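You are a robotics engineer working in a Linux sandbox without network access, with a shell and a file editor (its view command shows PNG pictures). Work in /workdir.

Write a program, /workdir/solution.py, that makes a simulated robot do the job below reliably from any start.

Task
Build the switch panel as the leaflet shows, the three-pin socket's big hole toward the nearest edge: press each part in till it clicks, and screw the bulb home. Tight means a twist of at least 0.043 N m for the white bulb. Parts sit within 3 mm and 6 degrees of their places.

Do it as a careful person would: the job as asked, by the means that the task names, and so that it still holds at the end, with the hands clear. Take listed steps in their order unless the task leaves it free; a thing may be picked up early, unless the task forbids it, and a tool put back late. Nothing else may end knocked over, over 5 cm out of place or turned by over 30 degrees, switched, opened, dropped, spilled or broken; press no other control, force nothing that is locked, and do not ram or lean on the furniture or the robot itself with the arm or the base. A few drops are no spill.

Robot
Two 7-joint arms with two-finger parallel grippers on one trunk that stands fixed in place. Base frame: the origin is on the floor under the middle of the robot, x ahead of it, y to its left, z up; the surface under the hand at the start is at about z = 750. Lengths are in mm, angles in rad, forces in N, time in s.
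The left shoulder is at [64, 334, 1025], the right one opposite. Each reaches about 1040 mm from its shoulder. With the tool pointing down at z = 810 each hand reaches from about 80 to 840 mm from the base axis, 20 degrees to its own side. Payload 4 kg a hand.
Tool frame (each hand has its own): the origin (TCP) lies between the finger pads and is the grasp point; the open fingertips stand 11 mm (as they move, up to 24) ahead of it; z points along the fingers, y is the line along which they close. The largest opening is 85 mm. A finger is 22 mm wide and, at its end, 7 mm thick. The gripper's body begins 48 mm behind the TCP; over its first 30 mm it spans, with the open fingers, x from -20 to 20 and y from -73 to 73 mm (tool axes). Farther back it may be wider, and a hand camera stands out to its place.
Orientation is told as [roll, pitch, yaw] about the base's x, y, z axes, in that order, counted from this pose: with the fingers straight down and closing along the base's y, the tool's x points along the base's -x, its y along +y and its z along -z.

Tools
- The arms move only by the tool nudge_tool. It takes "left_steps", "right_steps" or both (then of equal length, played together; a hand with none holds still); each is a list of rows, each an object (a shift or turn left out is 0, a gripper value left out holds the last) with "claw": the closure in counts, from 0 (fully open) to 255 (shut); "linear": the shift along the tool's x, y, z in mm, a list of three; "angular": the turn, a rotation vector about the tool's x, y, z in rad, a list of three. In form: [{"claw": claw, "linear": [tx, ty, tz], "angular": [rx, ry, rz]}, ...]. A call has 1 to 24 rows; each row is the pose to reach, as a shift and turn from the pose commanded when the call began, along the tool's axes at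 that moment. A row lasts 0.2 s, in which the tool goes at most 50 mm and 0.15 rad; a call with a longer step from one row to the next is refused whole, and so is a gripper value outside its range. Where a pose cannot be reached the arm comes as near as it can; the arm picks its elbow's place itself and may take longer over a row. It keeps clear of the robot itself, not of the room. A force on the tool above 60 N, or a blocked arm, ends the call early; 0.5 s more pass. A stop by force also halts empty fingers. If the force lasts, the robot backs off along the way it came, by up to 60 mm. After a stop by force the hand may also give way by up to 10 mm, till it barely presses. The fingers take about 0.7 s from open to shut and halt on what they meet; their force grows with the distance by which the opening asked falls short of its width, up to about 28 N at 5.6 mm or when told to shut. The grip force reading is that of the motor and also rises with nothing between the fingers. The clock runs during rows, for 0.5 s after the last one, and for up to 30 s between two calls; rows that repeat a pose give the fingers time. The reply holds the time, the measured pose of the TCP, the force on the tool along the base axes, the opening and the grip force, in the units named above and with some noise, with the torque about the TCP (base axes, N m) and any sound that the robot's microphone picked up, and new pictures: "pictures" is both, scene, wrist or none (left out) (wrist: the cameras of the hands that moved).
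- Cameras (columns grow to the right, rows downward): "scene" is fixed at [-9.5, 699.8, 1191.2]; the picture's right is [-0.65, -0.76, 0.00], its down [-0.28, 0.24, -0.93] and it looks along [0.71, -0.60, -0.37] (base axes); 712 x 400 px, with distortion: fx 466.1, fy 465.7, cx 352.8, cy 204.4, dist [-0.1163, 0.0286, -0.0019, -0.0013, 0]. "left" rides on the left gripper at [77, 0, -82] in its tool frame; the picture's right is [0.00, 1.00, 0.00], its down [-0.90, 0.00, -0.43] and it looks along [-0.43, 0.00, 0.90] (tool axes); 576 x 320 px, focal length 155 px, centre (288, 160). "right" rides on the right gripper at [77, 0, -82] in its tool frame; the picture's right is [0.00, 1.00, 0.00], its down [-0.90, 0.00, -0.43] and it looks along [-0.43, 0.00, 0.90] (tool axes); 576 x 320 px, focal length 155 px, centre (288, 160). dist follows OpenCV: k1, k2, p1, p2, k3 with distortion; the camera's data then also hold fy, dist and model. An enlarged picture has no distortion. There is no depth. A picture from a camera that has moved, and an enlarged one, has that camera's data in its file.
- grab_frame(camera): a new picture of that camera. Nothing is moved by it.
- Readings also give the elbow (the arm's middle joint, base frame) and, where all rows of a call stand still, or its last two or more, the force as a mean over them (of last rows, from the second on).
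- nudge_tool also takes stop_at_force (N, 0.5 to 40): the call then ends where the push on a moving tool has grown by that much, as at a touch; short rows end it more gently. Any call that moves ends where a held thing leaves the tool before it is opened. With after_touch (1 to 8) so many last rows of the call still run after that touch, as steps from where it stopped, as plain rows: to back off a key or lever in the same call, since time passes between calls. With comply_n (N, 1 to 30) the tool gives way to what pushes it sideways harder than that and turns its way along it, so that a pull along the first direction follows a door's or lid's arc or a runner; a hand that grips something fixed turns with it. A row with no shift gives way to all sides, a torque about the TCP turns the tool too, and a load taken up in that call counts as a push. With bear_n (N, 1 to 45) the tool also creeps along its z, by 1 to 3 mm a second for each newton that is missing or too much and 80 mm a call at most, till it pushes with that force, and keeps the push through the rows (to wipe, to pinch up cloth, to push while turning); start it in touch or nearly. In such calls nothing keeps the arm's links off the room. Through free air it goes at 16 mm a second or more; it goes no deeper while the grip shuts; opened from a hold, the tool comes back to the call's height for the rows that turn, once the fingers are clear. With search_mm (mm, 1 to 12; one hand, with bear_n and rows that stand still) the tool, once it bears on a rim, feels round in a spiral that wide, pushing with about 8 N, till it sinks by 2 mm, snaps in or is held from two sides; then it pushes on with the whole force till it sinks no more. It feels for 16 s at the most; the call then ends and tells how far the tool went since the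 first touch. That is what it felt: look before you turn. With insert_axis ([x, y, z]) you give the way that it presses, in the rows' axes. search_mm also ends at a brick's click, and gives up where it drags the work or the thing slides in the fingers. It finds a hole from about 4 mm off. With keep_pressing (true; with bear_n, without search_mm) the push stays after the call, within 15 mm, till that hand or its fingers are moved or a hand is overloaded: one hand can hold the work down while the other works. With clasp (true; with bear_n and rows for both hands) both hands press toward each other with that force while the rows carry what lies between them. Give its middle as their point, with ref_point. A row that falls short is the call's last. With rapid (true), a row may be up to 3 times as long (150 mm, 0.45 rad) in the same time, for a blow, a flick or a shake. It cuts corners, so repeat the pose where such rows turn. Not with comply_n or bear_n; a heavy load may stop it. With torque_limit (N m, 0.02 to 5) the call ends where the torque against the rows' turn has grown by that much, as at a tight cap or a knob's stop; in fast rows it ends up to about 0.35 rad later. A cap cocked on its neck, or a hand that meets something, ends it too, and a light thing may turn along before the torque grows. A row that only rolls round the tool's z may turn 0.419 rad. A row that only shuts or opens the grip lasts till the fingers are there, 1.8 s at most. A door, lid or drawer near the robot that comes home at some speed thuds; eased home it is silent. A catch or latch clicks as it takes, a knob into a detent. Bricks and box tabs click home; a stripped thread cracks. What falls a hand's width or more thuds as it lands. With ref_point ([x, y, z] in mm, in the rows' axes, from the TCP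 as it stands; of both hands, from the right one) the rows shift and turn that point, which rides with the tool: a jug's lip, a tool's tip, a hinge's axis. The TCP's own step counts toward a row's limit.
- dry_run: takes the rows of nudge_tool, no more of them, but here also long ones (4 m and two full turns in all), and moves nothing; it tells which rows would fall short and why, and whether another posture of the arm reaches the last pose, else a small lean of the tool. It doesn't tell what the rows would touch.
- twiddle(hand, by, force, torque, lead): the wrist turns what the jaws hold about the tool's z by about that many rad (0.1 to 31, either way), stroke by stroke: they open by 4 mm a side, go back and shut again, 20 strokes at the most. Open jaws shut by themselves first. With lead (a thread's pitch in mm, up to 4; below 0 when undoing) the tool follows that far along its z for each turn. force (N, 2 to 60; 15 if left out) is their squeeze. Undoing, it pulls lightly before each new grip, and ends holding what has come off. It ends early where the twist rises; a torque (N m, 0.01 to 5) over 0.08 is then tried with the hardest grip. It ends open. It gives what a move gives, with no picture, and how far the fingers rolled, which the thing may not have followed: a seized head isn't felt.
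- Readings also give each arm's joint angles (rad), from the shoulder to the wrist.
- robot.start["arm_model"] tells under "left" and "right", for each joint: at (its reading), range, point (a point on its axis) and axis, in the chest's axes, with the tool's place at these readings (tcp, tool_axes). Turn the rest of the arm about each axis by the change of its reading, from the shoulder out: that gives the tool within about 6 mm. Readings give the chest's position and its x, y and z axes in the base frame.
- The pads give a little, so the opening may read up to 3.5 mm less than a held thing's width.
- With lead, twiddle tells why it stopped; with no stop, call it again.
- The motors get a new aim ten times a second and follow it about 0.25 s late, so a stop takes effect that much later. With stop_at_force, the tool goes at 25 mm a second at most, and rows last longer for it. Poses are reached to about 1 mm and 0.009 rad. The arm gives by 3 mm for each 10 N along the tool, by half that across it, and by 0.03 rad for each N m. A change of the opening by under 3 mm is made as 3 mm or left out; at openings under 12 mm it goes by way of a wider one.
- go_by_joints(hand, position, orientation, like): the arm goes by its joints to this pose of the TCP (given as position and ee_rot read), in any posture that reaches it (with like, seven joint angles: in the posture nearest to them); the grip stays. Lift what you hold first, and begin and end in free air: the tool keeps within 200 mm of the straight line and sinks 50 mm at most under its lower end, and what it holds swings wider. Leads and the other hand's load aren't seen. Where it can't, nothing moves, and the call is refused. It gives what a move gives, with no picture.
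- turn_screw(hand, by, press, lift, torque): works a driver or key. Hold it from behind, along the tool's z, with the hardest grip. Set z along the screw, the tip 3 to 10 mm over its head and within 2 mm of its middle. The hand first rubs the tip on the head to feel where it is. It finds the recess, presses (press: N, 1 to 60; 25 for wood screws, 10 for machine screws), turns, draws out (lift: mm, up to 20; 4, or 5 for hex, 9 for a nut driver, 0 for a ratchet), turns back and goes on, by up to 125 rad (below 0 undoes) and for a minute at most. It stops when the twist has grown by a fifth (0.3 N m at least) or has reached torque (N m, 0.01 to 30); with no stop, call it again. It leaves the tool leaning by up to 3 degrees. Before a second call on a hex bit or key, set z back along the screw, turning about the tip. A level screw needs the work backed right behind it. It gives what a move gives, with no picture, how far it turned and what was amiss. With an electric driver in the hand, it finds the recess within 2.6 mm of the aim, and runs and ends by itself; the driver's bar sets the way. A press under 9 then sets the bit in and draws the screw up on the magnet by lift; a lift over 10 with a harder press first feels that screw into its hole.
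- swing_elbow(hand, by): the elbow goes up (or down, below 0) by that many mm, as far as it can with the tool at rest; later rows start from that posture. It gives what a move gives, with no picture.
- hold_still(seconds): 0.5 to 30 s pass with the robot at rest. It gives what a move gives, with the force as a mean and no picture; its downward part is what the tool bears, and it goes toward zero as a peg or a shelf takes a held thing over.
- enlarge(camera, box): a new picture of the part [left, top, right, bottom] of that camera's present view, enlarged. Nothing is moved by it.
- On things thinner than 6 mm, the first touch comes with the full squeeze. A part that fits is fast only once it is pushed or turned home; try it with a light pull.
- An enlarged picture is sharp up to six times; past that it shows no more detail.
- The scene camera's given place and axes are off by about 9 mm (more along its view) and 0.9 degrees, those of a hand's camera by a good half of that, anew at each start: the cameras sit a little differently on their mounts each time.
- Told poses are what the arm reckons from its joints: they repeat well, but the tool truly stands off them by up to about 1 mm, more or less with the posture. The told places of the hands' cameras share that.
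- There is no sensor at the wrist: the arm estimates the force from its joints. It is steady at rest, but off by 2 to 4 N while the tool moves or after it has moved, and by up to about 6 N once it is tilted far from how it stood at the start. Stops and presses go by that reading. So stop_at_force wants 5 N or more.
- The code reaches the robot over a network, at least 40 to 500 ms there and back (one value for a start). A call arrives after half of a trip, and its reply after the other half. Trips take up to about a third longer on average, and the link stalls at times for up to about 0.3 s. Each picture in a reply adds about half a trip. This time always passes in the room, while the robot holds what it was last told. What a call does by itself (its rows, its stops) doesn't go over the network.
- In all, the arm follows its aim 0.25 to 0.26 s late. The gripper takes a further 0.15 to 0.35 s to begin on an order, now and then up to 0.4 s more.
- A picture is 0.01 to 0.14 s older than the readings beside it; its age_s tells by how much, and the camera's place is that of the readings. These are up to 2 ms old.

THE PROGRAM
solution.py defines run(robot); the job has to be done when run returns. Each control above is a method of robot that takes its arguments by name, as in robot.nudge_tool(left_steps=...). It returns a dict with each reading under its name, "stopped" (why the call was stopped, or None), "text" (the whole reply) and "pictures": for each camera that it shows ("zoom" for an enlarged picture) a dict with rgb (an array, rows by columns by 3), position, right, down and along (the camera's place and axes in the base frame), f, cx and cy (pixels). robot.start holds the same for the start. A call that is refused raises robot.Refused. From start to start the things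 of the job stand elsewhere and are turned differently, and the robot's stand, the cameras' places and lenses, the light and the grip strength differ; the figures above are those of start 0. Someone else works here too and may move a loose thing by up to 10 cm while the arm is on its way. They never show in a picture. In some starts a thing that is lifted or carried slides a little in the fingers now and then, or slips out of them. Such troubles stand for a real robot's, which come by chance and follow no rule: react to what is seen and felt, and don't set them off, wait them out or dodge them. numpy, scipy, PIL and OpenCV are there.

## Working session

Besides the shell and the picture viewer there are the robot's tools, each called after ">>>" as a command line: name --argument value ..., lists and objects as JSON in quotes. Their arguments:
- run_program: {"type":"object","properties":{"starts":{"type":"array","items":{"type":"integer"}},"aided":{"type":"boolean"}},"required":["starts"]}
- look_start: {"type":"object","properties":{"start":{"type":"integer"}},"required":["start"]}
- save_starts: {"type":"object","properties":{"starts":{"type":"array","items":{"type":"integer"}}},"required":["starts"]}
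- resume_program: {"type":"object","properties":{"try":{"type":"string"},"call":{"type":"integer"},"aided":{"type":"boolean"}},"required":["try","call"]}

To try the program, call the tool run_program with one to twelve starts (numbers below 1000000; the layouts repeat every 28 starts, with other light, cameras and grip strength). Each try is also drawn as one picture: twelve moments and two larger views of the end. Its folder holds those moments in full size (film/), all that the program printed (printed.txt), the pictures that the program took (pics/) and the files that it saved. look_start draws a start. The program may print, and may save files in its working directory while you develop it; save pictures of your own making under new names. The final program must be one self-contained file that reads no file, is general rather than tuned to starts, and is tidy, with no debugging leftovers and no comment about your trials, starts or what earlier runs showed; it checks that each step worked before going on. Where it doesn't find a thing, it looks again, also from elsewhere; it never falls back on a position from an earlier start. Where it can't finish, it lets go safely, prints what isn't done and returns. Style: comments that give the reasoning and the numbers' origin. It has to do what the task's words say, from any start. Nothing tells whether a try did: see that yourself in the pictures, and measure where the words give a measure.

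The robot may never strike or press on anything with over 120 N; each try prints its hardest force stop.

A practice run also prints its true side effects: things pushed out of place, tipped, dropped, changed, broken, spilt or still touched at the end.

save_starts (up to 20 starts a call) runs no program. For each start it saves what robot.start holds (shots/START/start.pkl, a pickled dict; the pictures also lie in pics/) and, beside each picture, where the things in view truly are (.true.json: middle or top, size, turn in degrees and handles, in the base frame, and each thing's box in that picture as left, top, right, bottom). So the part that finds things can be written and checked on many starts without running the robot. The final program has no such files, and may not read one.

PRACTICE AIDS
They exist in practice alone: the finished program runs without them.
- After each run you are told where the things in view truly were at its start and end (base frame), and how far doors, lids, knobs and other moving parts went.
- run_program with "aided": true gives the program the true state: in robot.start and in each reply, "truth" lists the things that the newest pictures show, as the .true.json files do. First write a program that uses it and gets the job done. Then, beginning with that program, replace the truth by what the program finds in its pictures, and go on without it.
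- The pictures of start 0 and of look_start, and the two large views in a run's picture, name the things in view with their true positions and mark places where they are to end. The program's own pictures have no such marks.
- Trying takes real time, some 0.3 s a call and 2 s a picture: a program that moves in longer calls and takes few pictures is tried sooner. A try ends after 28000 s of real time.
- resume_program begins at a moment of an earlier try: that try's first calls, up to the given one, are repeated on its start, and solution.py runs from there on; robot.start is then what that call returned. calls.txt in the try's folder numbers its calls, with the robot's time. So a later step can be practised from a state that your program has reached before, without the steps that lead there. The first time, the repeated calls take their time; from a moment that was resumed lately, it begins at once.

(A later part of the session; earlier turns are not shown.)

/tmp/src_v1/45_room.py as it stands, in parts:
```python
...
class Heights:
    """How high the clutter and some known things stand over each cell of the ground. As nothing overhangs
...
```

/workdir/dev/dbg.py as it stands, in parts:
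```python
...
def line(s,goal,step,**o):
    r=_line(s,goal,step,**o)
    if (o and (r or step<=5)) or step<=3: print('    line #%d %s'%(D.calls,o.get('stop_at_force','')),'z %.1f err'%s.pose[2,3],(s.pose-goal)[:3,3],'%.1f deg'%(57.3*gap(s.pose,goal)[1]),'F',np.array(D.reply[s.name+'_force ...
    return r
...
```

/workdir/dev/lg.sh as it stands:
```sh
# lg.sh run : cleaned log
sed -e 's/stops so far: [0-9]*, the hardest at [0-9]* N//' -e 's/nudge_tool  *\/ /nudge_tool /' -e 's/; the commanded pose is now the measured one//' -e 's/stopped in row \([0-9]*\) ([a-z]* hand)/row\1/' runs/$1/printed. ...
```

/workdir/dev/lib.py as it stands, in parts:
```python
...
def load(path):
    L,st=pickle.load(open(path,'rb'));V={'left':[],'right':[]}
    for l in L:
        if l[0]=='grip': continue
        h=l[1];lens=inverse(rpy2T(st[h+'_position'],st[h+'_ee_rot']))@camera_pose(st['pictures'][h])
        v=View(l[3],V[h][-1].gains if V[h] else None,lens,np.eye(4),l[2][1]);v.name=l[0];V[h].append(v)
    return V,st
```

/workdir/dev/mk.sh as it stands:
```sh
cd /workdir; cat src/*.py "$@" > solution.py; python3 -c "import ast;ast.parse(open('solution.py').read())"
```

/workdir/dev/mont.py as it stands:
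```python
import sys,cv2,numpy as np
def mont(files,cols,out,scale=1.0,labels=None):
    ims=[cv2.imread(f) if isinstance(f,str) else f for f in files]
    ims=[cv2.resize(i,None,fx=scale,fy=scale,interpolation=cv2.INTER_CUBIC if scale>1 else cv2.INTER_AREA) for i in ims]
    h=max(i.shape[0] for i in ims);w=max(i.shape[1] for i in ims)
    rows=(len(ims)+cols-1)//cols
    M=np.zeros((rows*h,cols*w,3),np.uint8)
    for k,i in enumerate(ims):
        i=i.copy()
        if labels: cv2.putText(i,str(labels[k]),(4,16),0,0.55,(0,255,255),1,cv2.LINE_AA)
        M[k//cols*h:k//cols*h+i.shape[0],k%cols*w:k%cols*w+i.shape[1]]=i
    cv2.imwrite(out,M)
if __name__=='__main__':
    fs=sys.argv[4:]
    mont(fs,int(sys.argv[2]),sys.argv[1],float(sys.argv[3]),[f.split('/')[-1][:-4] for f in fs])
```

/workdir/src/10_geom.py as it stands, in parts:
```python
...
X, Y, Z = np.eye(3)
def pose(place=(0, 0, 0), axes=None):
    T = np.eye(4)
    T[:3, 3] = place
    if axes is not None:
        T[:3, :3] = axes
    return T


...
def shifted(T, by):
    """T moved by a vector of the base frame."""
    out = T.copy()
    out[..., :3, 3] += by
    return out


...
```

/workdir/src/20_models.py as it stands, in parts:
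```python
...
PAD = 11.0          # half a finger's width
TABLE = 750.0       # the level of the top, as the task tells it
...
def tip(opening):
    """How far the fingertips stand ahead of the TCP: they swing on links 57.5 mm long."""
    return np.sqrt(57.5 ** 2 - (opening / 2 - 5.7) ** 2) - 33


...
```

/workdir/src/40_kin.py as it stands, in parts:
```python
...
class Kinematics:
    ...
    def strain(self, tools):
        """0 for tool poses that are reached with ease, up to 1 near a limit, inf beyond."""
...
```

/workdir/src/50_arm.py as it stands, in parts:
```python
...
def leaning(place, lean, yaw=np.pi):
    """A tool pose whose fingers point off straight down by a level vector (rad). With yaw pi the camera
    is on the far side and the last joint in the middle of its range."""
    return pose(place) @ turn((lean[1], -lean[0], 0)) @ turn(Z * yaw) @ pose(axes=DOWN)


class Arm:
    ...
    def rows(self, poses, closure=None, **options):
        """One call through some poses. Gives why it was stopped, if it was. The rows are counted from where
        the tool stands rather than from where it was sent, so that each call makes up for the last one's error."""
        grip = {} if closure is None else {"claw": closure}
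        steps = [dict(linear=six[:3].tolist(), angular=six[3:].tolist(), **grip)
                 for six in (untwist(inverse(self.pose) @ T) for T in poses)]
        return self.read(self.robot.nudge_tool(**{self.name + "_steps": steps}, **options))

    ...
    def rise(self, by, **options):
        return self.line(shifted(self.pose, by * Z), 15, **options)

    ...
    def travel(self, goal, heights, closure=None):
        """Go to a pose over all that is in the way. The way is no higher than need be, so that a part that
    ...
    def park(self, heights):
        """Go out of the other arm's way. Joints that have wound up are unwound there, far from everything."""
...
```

```bash
cd /workdir && sh dev/lg.sh 020_start3 | awk '/fan regulator (right|left)/{f=1} f' | head -62; echo; sh dev/lg.sh 020_start1 | awk '/fan regulator (right|left)/{f=1} f' | head -12
```

```text
  t=344 #178 fan regulator right [ 603.4 -307.9  765.7] 0 > 0 (52, 42, 0) w 57 short 0.0 cost 0.2  slack 16
    fit40 see_part q 0.62 [ 602.4 -308.7  765.5] [-1.1 -0.9 -0.2 -0.1 -0.1  0.2]
    line #183 9 z 785.9 err [ 0.3  0.3 -0.2] 0.1 deg F [-0.7 -1.7 -0.8] w 72.8
    fit41 see_held q 0.52 [ 639.7 -141.9  843.5] [ 0.1  0.6  0.7  0.2 -0.   0.1]
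    fit42 see_held q 0.57 [ 639.3 -143.5  843.2] [-0.4 -1.   0.4  7.4 -0.1  0.1]
    fit43 see_held q 0.66 [ 639.5 -142.8  839.5] [-0.1 -0.2  1.7  1.6 -0.2  0.2]
    fit44 see_panel q 0.86 [596.4 -90.9 790.8] [-1.4 -0.5 -1.2 -0.   0.   0.3]
    line #191  z 834.7 err [-0.1  0.1  0.9] 0.1 deg F [ 1.   0.  -0.3] w 57.0
    line #192 14 z 828.0 err [0.2 0.1 5.2] 0.4 deg F [-1.6 -0.2  7.8] w 57.0
      #193 nudge_tool row9: force
    line #193 24 z 817.8 err [ 0.3  4.  19.8] 1.1 deg F [-3.   0.5  3.7] w 56.7
    fit45 see_panel q 0.96 [595.4 -89.5 790.8] [-2.5  0.9 -1.2  0.   0.   0.2]
      #200 nudge_tool row8: force
    line #200 32 z 834.9 err [ 2.   1.8 41.8] 0.4 deg F [-1.4  0.3  1.1] w 36.4
    pressed 32 right 0
    fit46 see_panel q 0.86 [595.5 -89.3 790.8] [-2.4  1.1 -1.2  0.  -0.   0.3]
      #205 nudge_tool row9: force
    line #205 40 z 833.8 err [ 1.1 -0.3 45.5] 0.3 deg F [ 0.8 -2.1  2.6] w 36.0
    pressed 40 right 19
    fit47 see_panel q 0.82 [596.7 -91.3 791.4] [-1.2 -0.9 -0.6  0.   0.   0.2]
      #211 nudge_tool row9: force
    line #211 40 z 835.6 err [ 1.1 -0.4 46.7] 0.6 deg F [-0.3  0.4  2.5] w 36.0
    pressed 40 right 19
    fit48 see_panel q 0.81 [597.  -91.2 791.5] [-0.9 -0.8 -0.5  0.  -0.   0.2]
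    fit49 see_seated q 0.32 [ 639.1 -143.   798.4] [-0.   0.1  3.4  0.  -0.2  0. ]
Looking again: the fan regulator isn't in its place
    fit50 check_panel q 0.85 [597.3 -90.2 792. ] [-0.6  0.2 -0.  -0.  -0.   0.3]
  SURVEY #248 13 missing [] low [('fan regulator', [640.0, -137.0, 804.0], 0.47), ('black plug', [618.0, -374.0, 763.0], 0.4)]
  NEW [('fan regulator', [640.0, -137.0, 804.0], 1.0)]
  t=443 #248 fan regulator left [ 639.6 -136.9  803.8] 24 > 24 [514.  294.  803.8] w 60 short 0.0 cost 0.8 askew slack 10
    fit51 see_part q 0.44 [ 641.4 -137.   803.8] [ 1.8 -0.1 -0.  -0.   0.   0.4]
    line #252 9 z 820.3 err [ 0.1  0.2 -0.1] 0.3 deg F [-0.8  0.8 -0.7] w 70.3
    line #257 6 z 819.4 err [ 0.1 -0.1 -0. ] 0.6 deg F [ 0.  -0.9 -0.5] w 60.5
  t=487 #259 fan regulator right [514.1 293.9 803.8] 35 > 39 (52, 42, 0) w 57 short 8.2 cost 1.7  slack 16
    fit52 see_part q 0.07 [508.9 291.7 803.8] [-5.2 -2.3 -0.   0.  -0.   2.5]
Looking again: the fan regulator isn't where it was seen
    fit53 check_panel q 0.89 [597.2 -90.3 792. ] [-0.1 -0.1 -0.  -0.  -0.   0. ]
  SURVEY #296 13 missing [] low [('black plug', [618.0, -374.0, 763.0], 0.39)]
  NEW [('fan regulator', [508.0, 281.0, 766.0], 1.0)]
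  t=526 #296 fan regulator left [507.9 281.  765.9] 19v > 20v (52, 42, 0) w 57 short 5.9 cost 2.0  slack 16
    fit54 see_part q 0.43 [508.4 283.4 765.8] [ 0.5  2.4 -0.1  0.1 -0.   0.1]
    line #300 9 z 782.8 err [0.1 0.7 0.1] 0.3 deg F [-0.2  0.1 -0.1] w 72.8
    fit55 see_held q 0.08 [ 638.8 -141.7  842.8] [ 0.  0. -0.  0. -0. -0.]
    fit56 see_held q 0.78 [ 638.7 -138.7  841.3] [-0.2  3.  -1.6 -0.5 -0.1  0.1]
    fit57 see_panel q 0.89 [598.8 -89.7 791.6] [ 1.6  0.6 -0.4 -0.   0.  -0.1]
    line #308  z 829.7 err [ 0.2 -0.1 -0. ] 0.2 deg F [-1.2  0.4 -0.3] w 57.0
    line #309 14 z 818.5 err [-0.4 -0.7 -0.2] 0.2 deg F [-1.7 -1.3  0. ] w 56.7
    line #310 7 z 815.3 err [ 0.  -0.1  0.7] 0.3 deg F [-1.8 -2.3  0.4] w 56.7
    fit58 see_panel q 0.87 [599.1 -89.3 791.2] [ 1.9  1.  -0.8  0.1 -0.   0.2]
      #317 nudge_tool heard: snap / row11: force
    line #317 32 z 823.0 err [ 2.2  0.1 29.3] 1.4 deg F [-3.1  1.9  3.2] w 36.0
    pressed 32 left 51
  t=586 #318 white switch left [326.1  81.2 761.5] 39v > 40 (55, -46, 0) w 57 short 6.0 cost 1.7  slack 16
    fit59 see_part q 0.88 [327.4  82.3 761.1] [ 1.3  1.1 -0.4  0.1  0.3 -0.1]
    line #323 9 z 774.5 err [-0.1 -0.  -0.2] 0.4 deg F [-0.2  1.9  1. ] w 72.8
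    fit60 see_held q 0.93 [ 551.9 -144.4  842.5] [ 0.3  0.6 -0.5  0.   0.  -0.1]
    fit61 see_held q 0.99 [ 552.1 -144.3  841.7] [ 0.4  0.6 -1.3  0.6  0.  -0.1]
    fit62 see_panel q 0.99 [599.3 -89.1 791.3] [ 2.1  1.1 -0.7  0.1 -0.   0. ]
    line #330  z 827.9 err [0.4 0.4 0.4] 0.3 deg F [-0.3 -0.2 -1.3] w 57.0
    line #331  z 827.0 err [ 0.2 -0.  -0.5] 0.6 deg F [-1.   0.2 -1.3] w 57.0
    line #332 14 z 819.8 err [-0.1  0.2  3.3] 0.4 deg F [-3.8  1.6  4.2] w 57.0
    line #333 7 z 815.3 err [0.  0.3 2.8] 0.1 deg F [-5.   2.8  6.9] w 57.0

  t=340 #188 fan regulator right [ 737.8 -153.6  765.7] 9 > 10 (52, 42, 0) w 48 short 0.0 cost 0.5  slack 16
    fit42 see_part q 0.80 [ 738.2 -152.9  765.6] [ 0.4  0.6 -0.1 -0.2 -0.1  0.1]
    line #192 9 z 789.7 err [-0.4 -0.3 -0.1] 0.1 deg F [1.  1.4 1.4] w 64.0
Looking again: the fan regulator isn't in the fingers
    fit43 check_panel q 0.94 [598.1 -40.4 792. ] [-0.1 -0.2 -0.  -0.  -0.  -0. ]
  SURVEY #227 13 missing [] low []
  NEW [('fan regulator', [740.0, -81.0, 766.0], 1.0)]
  t=374 #227 fan regulator left [739.6 -81.1 765.9] 19 > 20 (52, 42, 0) w 48 short 5.9 cost 1.4  slack 16
    fit44 see_part q 0.91 [739.6 -81.8 765.7] [ 0.  -0.8 -0.2 -0.1 -0.1  0. ]
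    line #231 9 z 783.9 err [-0.2  0.1 -0.4] 0.2 deg F [ 1.6 -0.6  1.5] w 64.3
    fit45 see_held q 0.71 [639.8 -92.7 842.7] [-0.2 -1.  -0.2  0.  -0.1 -0. ]
    fit46 see_held q 0.67 [639.5 -92.5 842.3] [-0.5 -0.8 -0.6  0.1 -1.1  0.2]
```

```bash
cd /workdir && R=runs/020_start3; python3 dev/mont.py view/a.png 3 0.8 $R/f040.jpg $R/f041.jpg $R/f042.jpg $R/f043.jpg $R/f049.jpg $R/f051.jpg runs/020_start0/f014.jpg runs/020_start0/f024.jpg runs/020_start0/f123.jpg; python3 -c "
from PIL import Image;print(Image.open('view/a.png').size)"
```

```text
(1383, 768)
```

View /workdir/view/a.png

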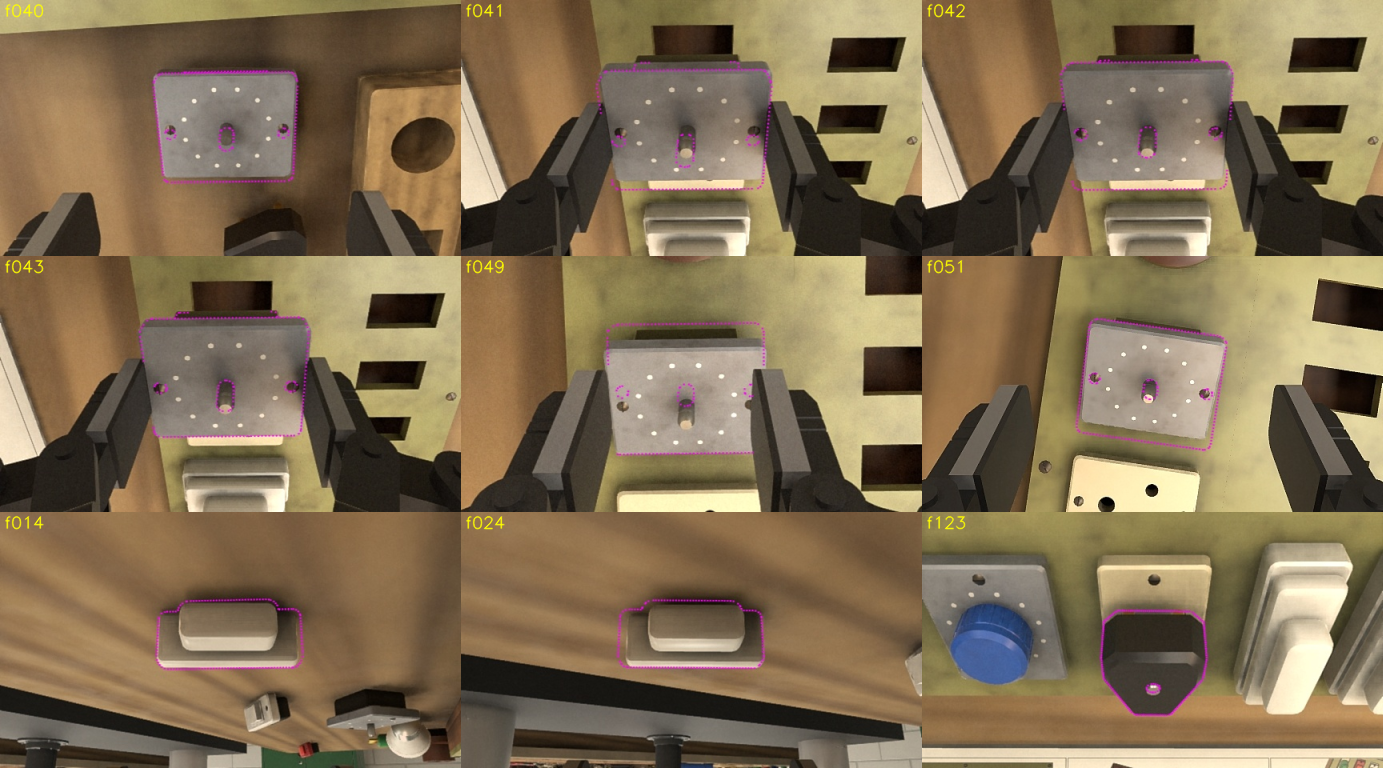

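```bash
cd /workdir && python3 - <<'E'
import glob,json,collections
S=collections.defaultdict(collections.Counter)
for f in glob.glob('shots/*/pics/*.true.json')+glob.glob('shots/*/*.true.json'):
    d=json.load(open(f))
    L=d if isinstance(d,list) else d.get('things',d)
    for t in L:
        if isinstance(t,dict): S[t.get('name')][tuple(t.get('size',[]))]+=1
for k,v in S.items(): print(k,v.most_common(6))
E
ls shots | head -40 | tr '\n' ' '; sh dev/lg.sh 020_start1 | awk '/fan regulator left/{f=1} f' | head -12
```

```text
switch panel box [((340.0, 180.0, 55.0), 93)]
white switch [((24.0, 57.0, 30.0), 558)]
porcelain fuse [((24.0, 60.0, 34.0), 279)]
red indicator [((24.0, 57.0, 29.0), 93)]
two-pin socket [((24.0, 57.0, 24.0), 93)]
three-pin socket [((40.0, 57.0, 24.0), 93)]
fan regulator [((48.0, 57.0, 35.0), 93)]
batten holder [((54.0, 54.0, 44.0), 93)]
blue knob [((28.0, 28.0, 17.0), 93)]
0 1 10 11 12 13 14 15 16 17 18 19 2 20 21 22 23 24 25 26 27 28 3 4 47 5 56 6 7 8 9   t=374 #227 fan regulator left [739.6 -81.1 765.9] 19 > 20 (52, 42, 0) w 48 short 5.9 cost 1.4  slack 16
    fit44 see_part q 0.91 [739.6 -81.8 765.7] [ 0.  -0.8 -0.2 -0.1 -0.1  0. ]
    line #231 9 z 783.9 err [-0.2  0.1 -0.4] 0.2 deg F [ 1.6 -0.6  1.5] w 64.3
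    fit45 see_held q 0.71 [639.8 -92.7 842.7] [-0.2 -1.  -0.2  0.  -0.1 -0. ]
    fit46 see_held q 0.67 [639.5 -92.5 842.3] [-0.5 -0.8 -0.6  0.1 -1.1  0.2]
    fit47 see_panel q 0.98 [598.2 -40.5 791.9] [ 0.1 -0.1 -0.1  0.1 -0.   0.1]
    line #238  z 830.5 err [ 0.3 -0.5  0.5] 0.2 deg F [0.8 0.1 0.9] w 48.0
    line #239  z 829.5 err [ 0.2  0.6 -0.5] 0.1 deg F [-0.2 -0.9  1.9] w 48.0
    line #240 14 z 819.4 err [-0.4  0.2  0.4] 0.3 deg F [1.4 0.8 0.6] w 48.0
    line #241 7 z 816.1 err [ 0.2 -0.1  1.2] 0.1 deg F [ 0.4 -1.1  4.2] w 48.0
    fit48 see_panel q 0.83 [597.4 -40.9 791.6] [-0.6 -0.5 -0.4  0.  -0.   0.1]
      #247 nudge_tool heard: snap / row11: force
```

```bash
cd /workdir && cat > dev/e8.py <<'E'

def run(robot):
    np.set_printoptions(precision=1,suppress=True,linewidth=200)
    arms=[Arm(robot,'left'),Arm(robot,'right')];a=arms[0]
    tr=robot.start['truth'];box=[t for t in tr if 'panel' in t['name']][0];m=np.array(box['middle'],float)
    H=Heights([],TABLE+70);arms[1].park(H)
    class R:
        def __getattr__(s,n):
            def g(**k):
                r=getattr(robot,n)(**k);R.r=r;return r
            return g
    a.robot=R()
    spot=np.array([m[0]-2,m[1]+100,792.])
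    for lean in [(0,0),(0,.5),(0,-.5),(.5,0),(-.3,0)]:
      for mode in ['plain','comp','bear']:
        T=leaning(spot,lean,np.pi if lean[1]==0 else np.pi+np.pi/2*np.sign(lean[1]))@pose(-tip(0)*Z)
        T=shifted(T,np.sign(round(T[2,0],3))*PAD*T[:3,0])
        if not np.isfinite(a.kinematics.strain(T[None])[0]): print('no',lean);break
        a.travel(shifted(T,30*Z),Heights([],TABLE+20),255);a.line(shifted(T,4*Z),10);a.line(shifted(T,4*Z),10)
        robot.hold_still(seconds=.5)
        F0=np.array(R.r['left_force']);P0=a.pose.copy();print('lean',lean,mode,'z',T[:3,2].round(2).tolist(),'F0',F0)
        z=T[:3,2];d=-Z if mode!='comp' else (-Z+z*(-Z@z));d=d/-d[2]
        a.rows([shifted(a.pose,-4*Z)]*3)
        def show(k): print('   ',k,'d',(a.pose-P0)[:3,3],'rot',Rotation.from_matrix(a.pose[:3,:3]@P0[:3,:3].T).as_rotvec()*57.3,'F',np.array(R.r['left_force'])-F0,'M',np.array(R.r['left_moment']).round(2).tolist())
        show(0)
        if mode=='bear':
            try:
                a.rows([a.pose]*10,bear_n=30,comply_n=3,insert_axis=(-a.pose[2,:3]).tolist());show('bear');print(R.r['text'][-300:])
            except robot.Refused as e: print('refused',e)
        else:
          for k in range(1,5):
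            a.rows([shifted(a.pose,5*d)]*4);show(k*5)
        a.rise(45)
E
sh dev/mk.sh dev/e8.py
```

```text
(no output)
```

>>> run_program --starts '[1]' --aided true

```text
start 1: the program crashed; ended at 0 s after 0 calls; force stops 0; side effects: none; picture: runs/021_start1/film.png
truly, at the start (base frame, mm): switch panel box middle [598.0, -40.0, 777.0], turned -90.0 degrees; white switch middle [424.0, -47.0, 762.0], turned -159.0 degrees; white switch middle [734.0, 167.0, 762.0], turned -107.0 degrees; white switch middle [392.0, 50.0, 762.0], turned -80.0 degrees; white switch middle [569.0, 202.0, 762.0], turned 48.0 degrees; white switch middle [580.0, 309.0, 762.0], turned 176.0 degrees; white switch middle [511.0, 338.0, 762.0], turned 96.0 degrees; porcelain fuse middle [742.0, 9.0, 762.0], turned 42.0 degrees; porcelain fuse middle [839.0, 263.0, 762.0], turned -38.0 degrees; porcelain fuse middle [737.0, 254.0, 762.0], turned -43.0 degrees; red indicator middle [412.0, -245.0, 762.0], turned -108.0 degrees; two-pin socket middle [461.0, -168.0, 762.0], turned -80.0 degrees; three-pin socket middle [363.0, -369.0, 762.0], turned -137.0 degrees; fan regulator middle [738.0, -153.0, 767.0], turned -120.0 degrees; batten holder middle [452.0, -331.0, 772.0], turned -96.0 degrees; blue knob middle [573.0, -339.0, 758.0], turned -28.0 degrees
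truly, at the end (base frame, mm): switch panel box middle [598.0, -40.0, 777.0], turned -90.0 degrees; white switch middle [424.0, -47.0, 762.0], turned -159.0 degrees; white switch middle [734.0, 167.0, 762.0], turned -107.0 degrees; white switch middle [392.0, 50.0, 762.0], turned -80.0 degrees; white switch middle [569.0, 202.0, 762.0], turned 48.0 degrees; white switch middle [580.0, 309.0, 762.0], turned 176.0 degrees; white switch middle [511.0, 338.0, 762.0], turned 96.0 degrees; porcelain fuse middle [742.0, 9.0, 762.0], turned 42.0 degrees; porcelain fuse middle [839.0, 263.0, 762.0], turned -38.0 degrees; porcelain fuse middle [737.0, 254.0, 762.0], turned -43.0 degrees; red indicator middle [412.0, -245.0, 762.0], turned -108.0 degrees; two-pin socket middle [461.0, -168.0, 762.0], turned -80.0 degrees; three-pin socket middle [363.0, -369.0, 762.0], turned -137.0 degrees; fan regulator middle [738.0, -153.0, 767.0], turned -120.0 degrees; batten holder middle [452.0, -331.0, 772.0], turned -96.0 degrees; blue knob middle [573.0, -339.0, 758.0], turned -28.0 degrees
Traceback (most recent call last):
  File "solution.py", line 1620, in run
    tr=robot.start['truth'];box=[t for t in tr if 'panel' in t['name']][0];m=np.array(box['middle'],float)
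                                                                                      ~~~^^^^^^^^^^
KeyError: 'middle'
```

```bash
cd /workdir && cut -c1-200 runs/021_start1/printed.txt
```

```text
Traceback (most recent call last):
  File "solution.py", line 1620, in run
    tr=robot.start['truth'];box=[t for t in tr if 'panel' in t['name']][0];m=np.array(box['middle'],float)
                                                                                      ~~~^^^^^^^^^^
KeyError: 'middle'
```

```bash
cd /workdir && sed -i "s/^    tr=robot.start\['truth'\].*$//; s/spot=np.array(\[m\[0\]-2,m\[1\]+100,792.\])/spot=np.array([588,-60,792.])/" dev/e8.py && sh dev/mk.sh dev/e8.py
```

```text
(no output)
```

>>> run_program --starts '[1]' --aided true

```text
start 1: the program ran to its end; ended at 126 s after 84 calls; force stops 0; side effects: none; picture: runs/022_start1/film.png
truly, at the start (base frame, mm): switch panel box middle [598.0, -40.0, 777.0], turned -90.0 degrees; white switch middle [424.0, -47.0, 762.0], turned -159.0 degrees; white switch middle [734.0, 167.0, 762.0], turned -107.0 degrees; white switch middle [392.0, 50.0, 762.0], turned -80.0 degrees; white switch middle [569.0, 202.0, 762.0], turned 48.0 degrees; white switch middle [580.0, 309.0, 762.0], turned 176.0 degrees; white switch middle [511.0, 338.0, 762.0], turned 96.0 degrees; porcelain fuse middle [742.0, 9.0, 762.0], turned 42.0 degrees; porcelain fuse middle [839.0, 263.0, 762.0], turned -38.0 degrees; porcelain fuse middle [737.0, 254.0, 762.0], turned -43.0 degrees; red indicator middle [412.0, -245.0, 762.0], turned -108.0 degrees; two-pin socket middle [461.0, -168.0, 762.0], turned -80.0 degrees; three-pin socket middle [363.0, -369.0, 762.0], turned -137.0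 degrees; fan regulator middle [738.0, -153.0, 767.0], turned -120.0 degrees; batten holder middle [452.0, -331.0, 772.0], turned -96.0 degrees; blue knob middle [573.0, -339.0, 758.0], turned -28.0 degrees
truly, at the end (base frame, mm): switch panel box middle [598.0, -40.0, 777.0], turned -90.0 degrees; white switch middle [424.0, -47.0, 762.0], turned -159.0 degrees; white switch middle [734.0, 167.0, 762.0], turned -107.0 degrees; white switch middle [392.0, 50.0, 762.0], turned -80.0 degrees; white switch middle [569.0, 202.0, 762.0], turned 48.0 degrees; white switch middle [580.0, 309.0, 762.0], turned 176.0 degrees; white switch middle [511.0, 338.0, 762.0], turned 96.0 degrees; porcelain fuse middle [742.0, 9.0, 762.0], turned 42.0 degrees; porcelain fuse middle [839.0, 263.0, 762.0], turned -38.0 degrees; porcelain fuse middle [737.0, 254.0, 762.0], turned -43.0 degrees; red indicator middle [412.0, -245.0, 762.0], turned -108.0 degrees; two-pin socket middle [461.0, -168.0, 762.0], turned -80.0 degrees; three-pin socket middle [363.0, -369.0, 762.0], turned -137.0 degrees; fan regulator middle [738.0, -153.0, 767.0], turned -120.0 degrees; batten holder middle [452.0, -331.0, 772.0], turned -96.0 degrees; blue knob middle [573.0, -339.0, 758.0], turned -28.0 degrees
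] F0 [ 1.9 -2.1  0.9]
    0 d [ 0.2  0.2 -3.8] rot [-0.   0.  -0.1] F [-1.1  1.   1.9] M [0.5, 0.09, -0.08]
    5 d [ 0.7 -0.3 -3.8] rot [ 0.1  0.2 -0.1] F [-2.   3.5  7.6] M [0.45, 0.19, -0.16]
    10 d [ 1.1 -1.  -4. ] rot [ 0.1  0.2 -0. ] F [-4.1  6.2 14.9] M [0.54, 0.28, -0.16]
    15 d [ 1.7 -1.6 -4. ] rot [-0.  -0.1  0. ] F [-5.8  8.8 22.8] M [0.55, 0.36, -0.28]
    20 d [ 2.3 -2.5 -4.2] rot [-0.  -0.2 -0. ] F [-8.2 10.9 28.8] M [0.66, 0.38, -0.13]
lean (0, -0.5) bear z [0.0, -0.48, -0.88] F0 [ 0.3 -2.3  1.9]
    0 d [ 0.5 -0.3 -3.7] rot [0. 0. 0.] F [0.2 0.3 0.9] M [0.57, 0.21, 0.05]
    bear d [ 0.8  0.  -4.5] rot [-1.5 -0.1 -0.5] F [-2.1  2.5 27.1] M [0.37, 0.26, 0.01]
p_force: 0.0
right_joint angles: [-0.826, 0.262, -0.447, 1.506, 0.117, 1.395, 0.374]
right_elbow: [128.0, -412.1, 1431.9]
left joints allow a turn about the tool's z of: [2.618, -4.887]
chest position: [-0.5, -0.0, 1024.7]
chest axes: [[1.0, 0.0, 0.0006], [0.0, 1.0, -0.0001], [-0.0006, 0.0001, 1.0]]
lean (0.5, 0) plain z [0.48, 0.0, -0.88] F0 [-0.3 -1.2  0.2]
    0 d [-0.4  0.  -3.9] rot [0.  0.  0.1] F [2.1 0.1 0.8] M [0.25, 0.39, 0.15]
    5 d [-0.1 -0.3 -4.2] rot [-0.1 -0.1  0.1] F [-1.6  2.5  9.1] M [0.17, 0.39, 0.08]
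    10 d [-0.1 -0.3 -4.2] rot [-0.2 -0.2  0.1] F [-4.1  4.3 16.2] M [0.22, 0.41, 0.09]
    15 d [-0.1 -0.3 -4.3] rot [-0.3 -0.3  0.1] F [-6.6  6.2 23.8] M [0.28, 0.51, 0.08]
    20 d [-0.2 -0.3 -4.3] rot [-0.4 -0.4  0.2] F [-9.3  8.  31.1] M [0.35, 0.54, 0.1]
lean (0.5, 0) comp z [0.48, 0.0, -0.88] F0 [ 0.1 -0.6  1.1]
    0 d [-0.3  0.4 -4.2] rot [0. 0. 0.] F [ 0.7 -1.4  0.1] M [0.36, 0.34, 0.2]
    5 d [ 0.5 -0.3 -4. ] rot [0. 0. 0.] F [-3.9  0.4  6.7] M [0.59, 0.16, 0.32]
    10 d [ 1.6 -0.4 -4.1] rot [-0.2 -0.1  0. ] F [-5.3  2.7 13.6] M [0.42, 0.4, 0.21]
    15 d [ 2.2 -1.1 -4.3] rot [-0.3 -0.3  0.1] F [-7.7  4.1 20.6] M [0.54, 0.41, 0.08]
    20 d [ 3.6 -1.9 -4.3] rot [-0.5 -0.4 -0. ] F [-10.9   6.4  27.9] M [0.32, 0.44, 0.14]
lean (0.5, 0) bear z [0.48, 0.0, -0.88] F0 [ 0.4 -0.6  0. ]
    0 d [-0.2 -0.1 -4.2] rot [0.1 0.  0.1] F [0.3 0.8 1.1] M [0.18, 0.29, 0.13]
    bear d [ 0.2 -0.5 -4.7] rot [-0.2 -0.5 -0.3] F [-2.2  1.7 29.8] M [0.37, 0.34, 0.16]
ip_force: 0.0
right_joint angles: [-0.824, 0.262, -0.447, 1.506, 0.117, 1.395, 0.374]
right_elbow: [128.0, -412.1, 1431.9]
left joints allow a turn about the tool's z of: [4.712, -3.142]
chest position: [-0.5, 0.1, 1025.0]
chest axes: [[1.0, 0.0, 0.0006], [0.0, 1.0, -0.0001], [-0.0006, 0.0001, 1.0]]
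no (-0.3, 0)
```

```bash
cd /workdir && cut -c1-200 runs/022_start1/printed.txt | grep -v "^left_\|^right_\|^chest\|joints allow" | head -120
```

```text
lean (0, 0) plain z [0.0, 0.0, -1.0] F0 [ 0.7 -1.2  1.4]
    0 d [-0.2  0.  -4.5] rot [0. 0. 0.] F [-0.2  0.6 -0.5] M [0.24, 0.16, 0.12]
    5 d [ 0.2 -0.3 -5. ] rot [ 0.  -0.1  0. ] F [-2.   1.9  5.6] M [0.29, 0.29, 0.18]
    10 d [ 0.3 -0.4 -5. ] rot [ 0.  -0.1  0. ] F [-4.6  3.9 12.1] M [0.33, 0.34, 0.16]
    15 d [ 0.3 -0.4 -5. ] rot [ 0.  -0.1  0. ] F [-7.   5.7 18.9] M [0.39, 0.43, 0.17]
    20 d [ 0.3 -0.4 -5. ] rot [-0.1 -0.2 -0. ] F [-9.6  7.7 25.8] M [0.45, 0.49, 0.15]
lean (0, 0) comp z [0.0, 0.0, -1.0] F0 [-0.5 -0.1  0.1]
    0 d [ 0.2 -0.3 -3.8] rot [-0.1  0.  -0. ] F [ 0.2 -0.7  0.6] M [0.35, 0.06, 0.11]
    5 d [ 0.3 -0.3 -3.9] rot [-0.1 -0.1 -0. ] F [-2.2  1.1  7.6] M [0.43, 0.13, 0.08]
    10 d [ 0.3 -0.3 -4. ] rot [-0.1 -0.1 -0. ] F [-4.6  3.1 14.7] M [0.48, 0.22, 0.06]
    15 d [ 0.3 -0.3 -4. ] rot [-0.2 -0.1 -0.1] F [-6.9  5.1 21.6] M [0.51, 0.32, 0.1]
    20 d [ 0.3 -0.3 -4. ] rot [-0.2 -0.2 -0.1] F [-9.5  6.8 28.4] M [0.6, 0.38, 0.06]
lean (0, 0) bear z [0.0, 0.0, -1.0] F0 [0.2 0.2 0.6]
    0 d [ 0.   0.2 -3.5] rot [0. 0. 0.] F [-0.4 -1.1  1. ] M [0.25, 0.08, 0.17]
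    bear d [ 0.2  0.1 -3.9] rot [-0.4 -0.  -0. ] F [-2.3  0.2 29.7] M [0.36, 0.26, 0.17]
p_force: 0.0
no (0, 0.5)
lean (0, -0.5) plain z [0.0, -0.48, -0.88] F0 [ 1.3 -1.1  1.5]
    0 d [ 0.3 -0.3 -3.8] rot [0. 0. 0.] F [-0.5 -1.1 -0.7] M [0.53, 0.22, 0.03]
    5 d [ 0.7 -0.4 -5.2] rot [-0.1 -0.   0. ] F [-3.4  1.6  6.6] M [0.58, 0.16, 0.07]
    10 d [ 0.7 -0.4 -5.3] rot [-0.1 -0.1  0. ] F [-5.6  3.4 13.9] M [0.65, 0.24, 0.07]
    15 d [ 0.7 -0.3 -5.3] rot [-0.3 -0.2 -0. ] F [-7.9  4.4 20.9] M [0.65, 0.31, 0.05]
    20 d [ 0.7 -0.4 -5.3] rot [-0.3 -0.3 -0. ] F [-10.4   7.8  28.3] M [0.69, 0.38, 0.05]
lean (0, -0.5) comp z [0.0, -0.48, -0.88] F0 [ 1.9 -2.1  0.9]
    0 d [ 0.2  0.2 -3.8] rot [-0.   0.  -0.1] F [-1.1  1.   1.9] M [0.5, 0.09, -0.08]
    5 d [ 0.7 -0.3 -3.8] rot [ 0.1  0.2 -0.1] F [-2.   3.5  7.6] M [0.45, 0.19, -0.16]
    10 d [ 1.1 -1.  -4. ] rot [ 0.1  0.2 -0. ] F [-4.1  6.2 14.9] M [0.54, 0.28, -0.16]
    15 d [ 1.7 -1.6 -4. ] rot [-0.  -0.1  0. ] F [-5.8  8.8 22.8] M [0.55, 0.36, -0.28]
    20 d [ 2.3 -2.5 -4.2] rot [-0.  -0.2 -0. ] F [-8.2 10.9 28.8] M [0.66, 0.38, -0.13]
lean (0, -0.5) bear z [0.0, -0.48, -0.88] F0 [ 0.3 -2.3  1.9]
    0 d [ 0.5 -0.3 -3.7] rot [0. 0. 0.] F [0.2 0.3 0.9] M [0.57, 0.21, 0.05]
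    bear d [ 0.8  0.  -4.5] rot [-1.5 -0.1 -0.5] F [-2.1  2.5 27.1] M [0.37, 0.26, 0.01]
p_force: 0.0
lean (0.5, 0) plain z [0.48, 0.0, -0.88] F0 [-0.3 -1.2  0.2]
    0 d [-0.4  0.  -3.9] rot [0.  0.  0.1] F [2.1 0.1 0.8] M [0.25, 0.39, 0.15]
    5 d [-0.1 -0.3 -4.2] rot [-0.1 -0.1  0.1] F [-1.6  2.5  9.1] M [0.17, 0.39, 0.08]
    10 d [-0.1 -0.3 -4.2] rot [-0.2 -0.2  0.1] F [-4.1  4.3 16.2] M [0.22, 0.41, 0.09]
    15 d [-0.1 -0.3 -4.3] rot [-0.3 -0.3  0.1] F [-6.6  6.2 23.8] M [0.28, 0.51, 0.08]
    20 d [-0.2 -0.3 -4.3] rot [-0.4 -0.4  0.2] F [-9.3  8.  31.1] M [0.35, 0.54, 0.1]
lean (0.5, 0) comp z [0.48, 0.0, -0.88] F0 [ 0.1 -0.6  1.1]
    0 d [-0.3  0.4 -4.2] rot [0. 0. 0.] F [ 0.7 -1.4  0.1] M [0.36, 0.34, 0.2]
    5 d [ 0.5 -0.3 -4. ] rot [0. 0. 0.] F [-3.9  0.4  6.7] M [0.59, 0.16, 0.32]
    10 d [ 1.6 -0.4 -4.1] rot [-0.2 -0.1  0. ] F [-5.3  2.7 13.6] M [0.42, 0.4, 0.21]
    15 d [ 2.2 -1.1 -4.3] rot [-0.3 -0.3  0.1] F [-7.7  4.1 20.6] M [0.54, 0.41, 0.08]
    20 d [ 3.6 -1.9 -4.3] rot [-0.5 -0.4 -0. ] F [-10.9   6.4  27.9] M [0.32, 0.44, 0.14]
lean (0.5, 0) bear z [0.48, 0.0, -0.88] F0 [ 0.4 -0.6  0. ]
    0 d [-0.2 -0.1 -4.2] rot [0.1 0.  0.1] F [0.3 0.8 1.1] M [0.18, 0.29, 0.13]
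    bear d [ 0.2 -0.5 -4.7] rot [-0.2 -0.5 -0.3] F [-2.2  1.7 29.8] M [0.37, 0.34, 0.16]
ip_force: 0.0
no (-0.3, 0)
```

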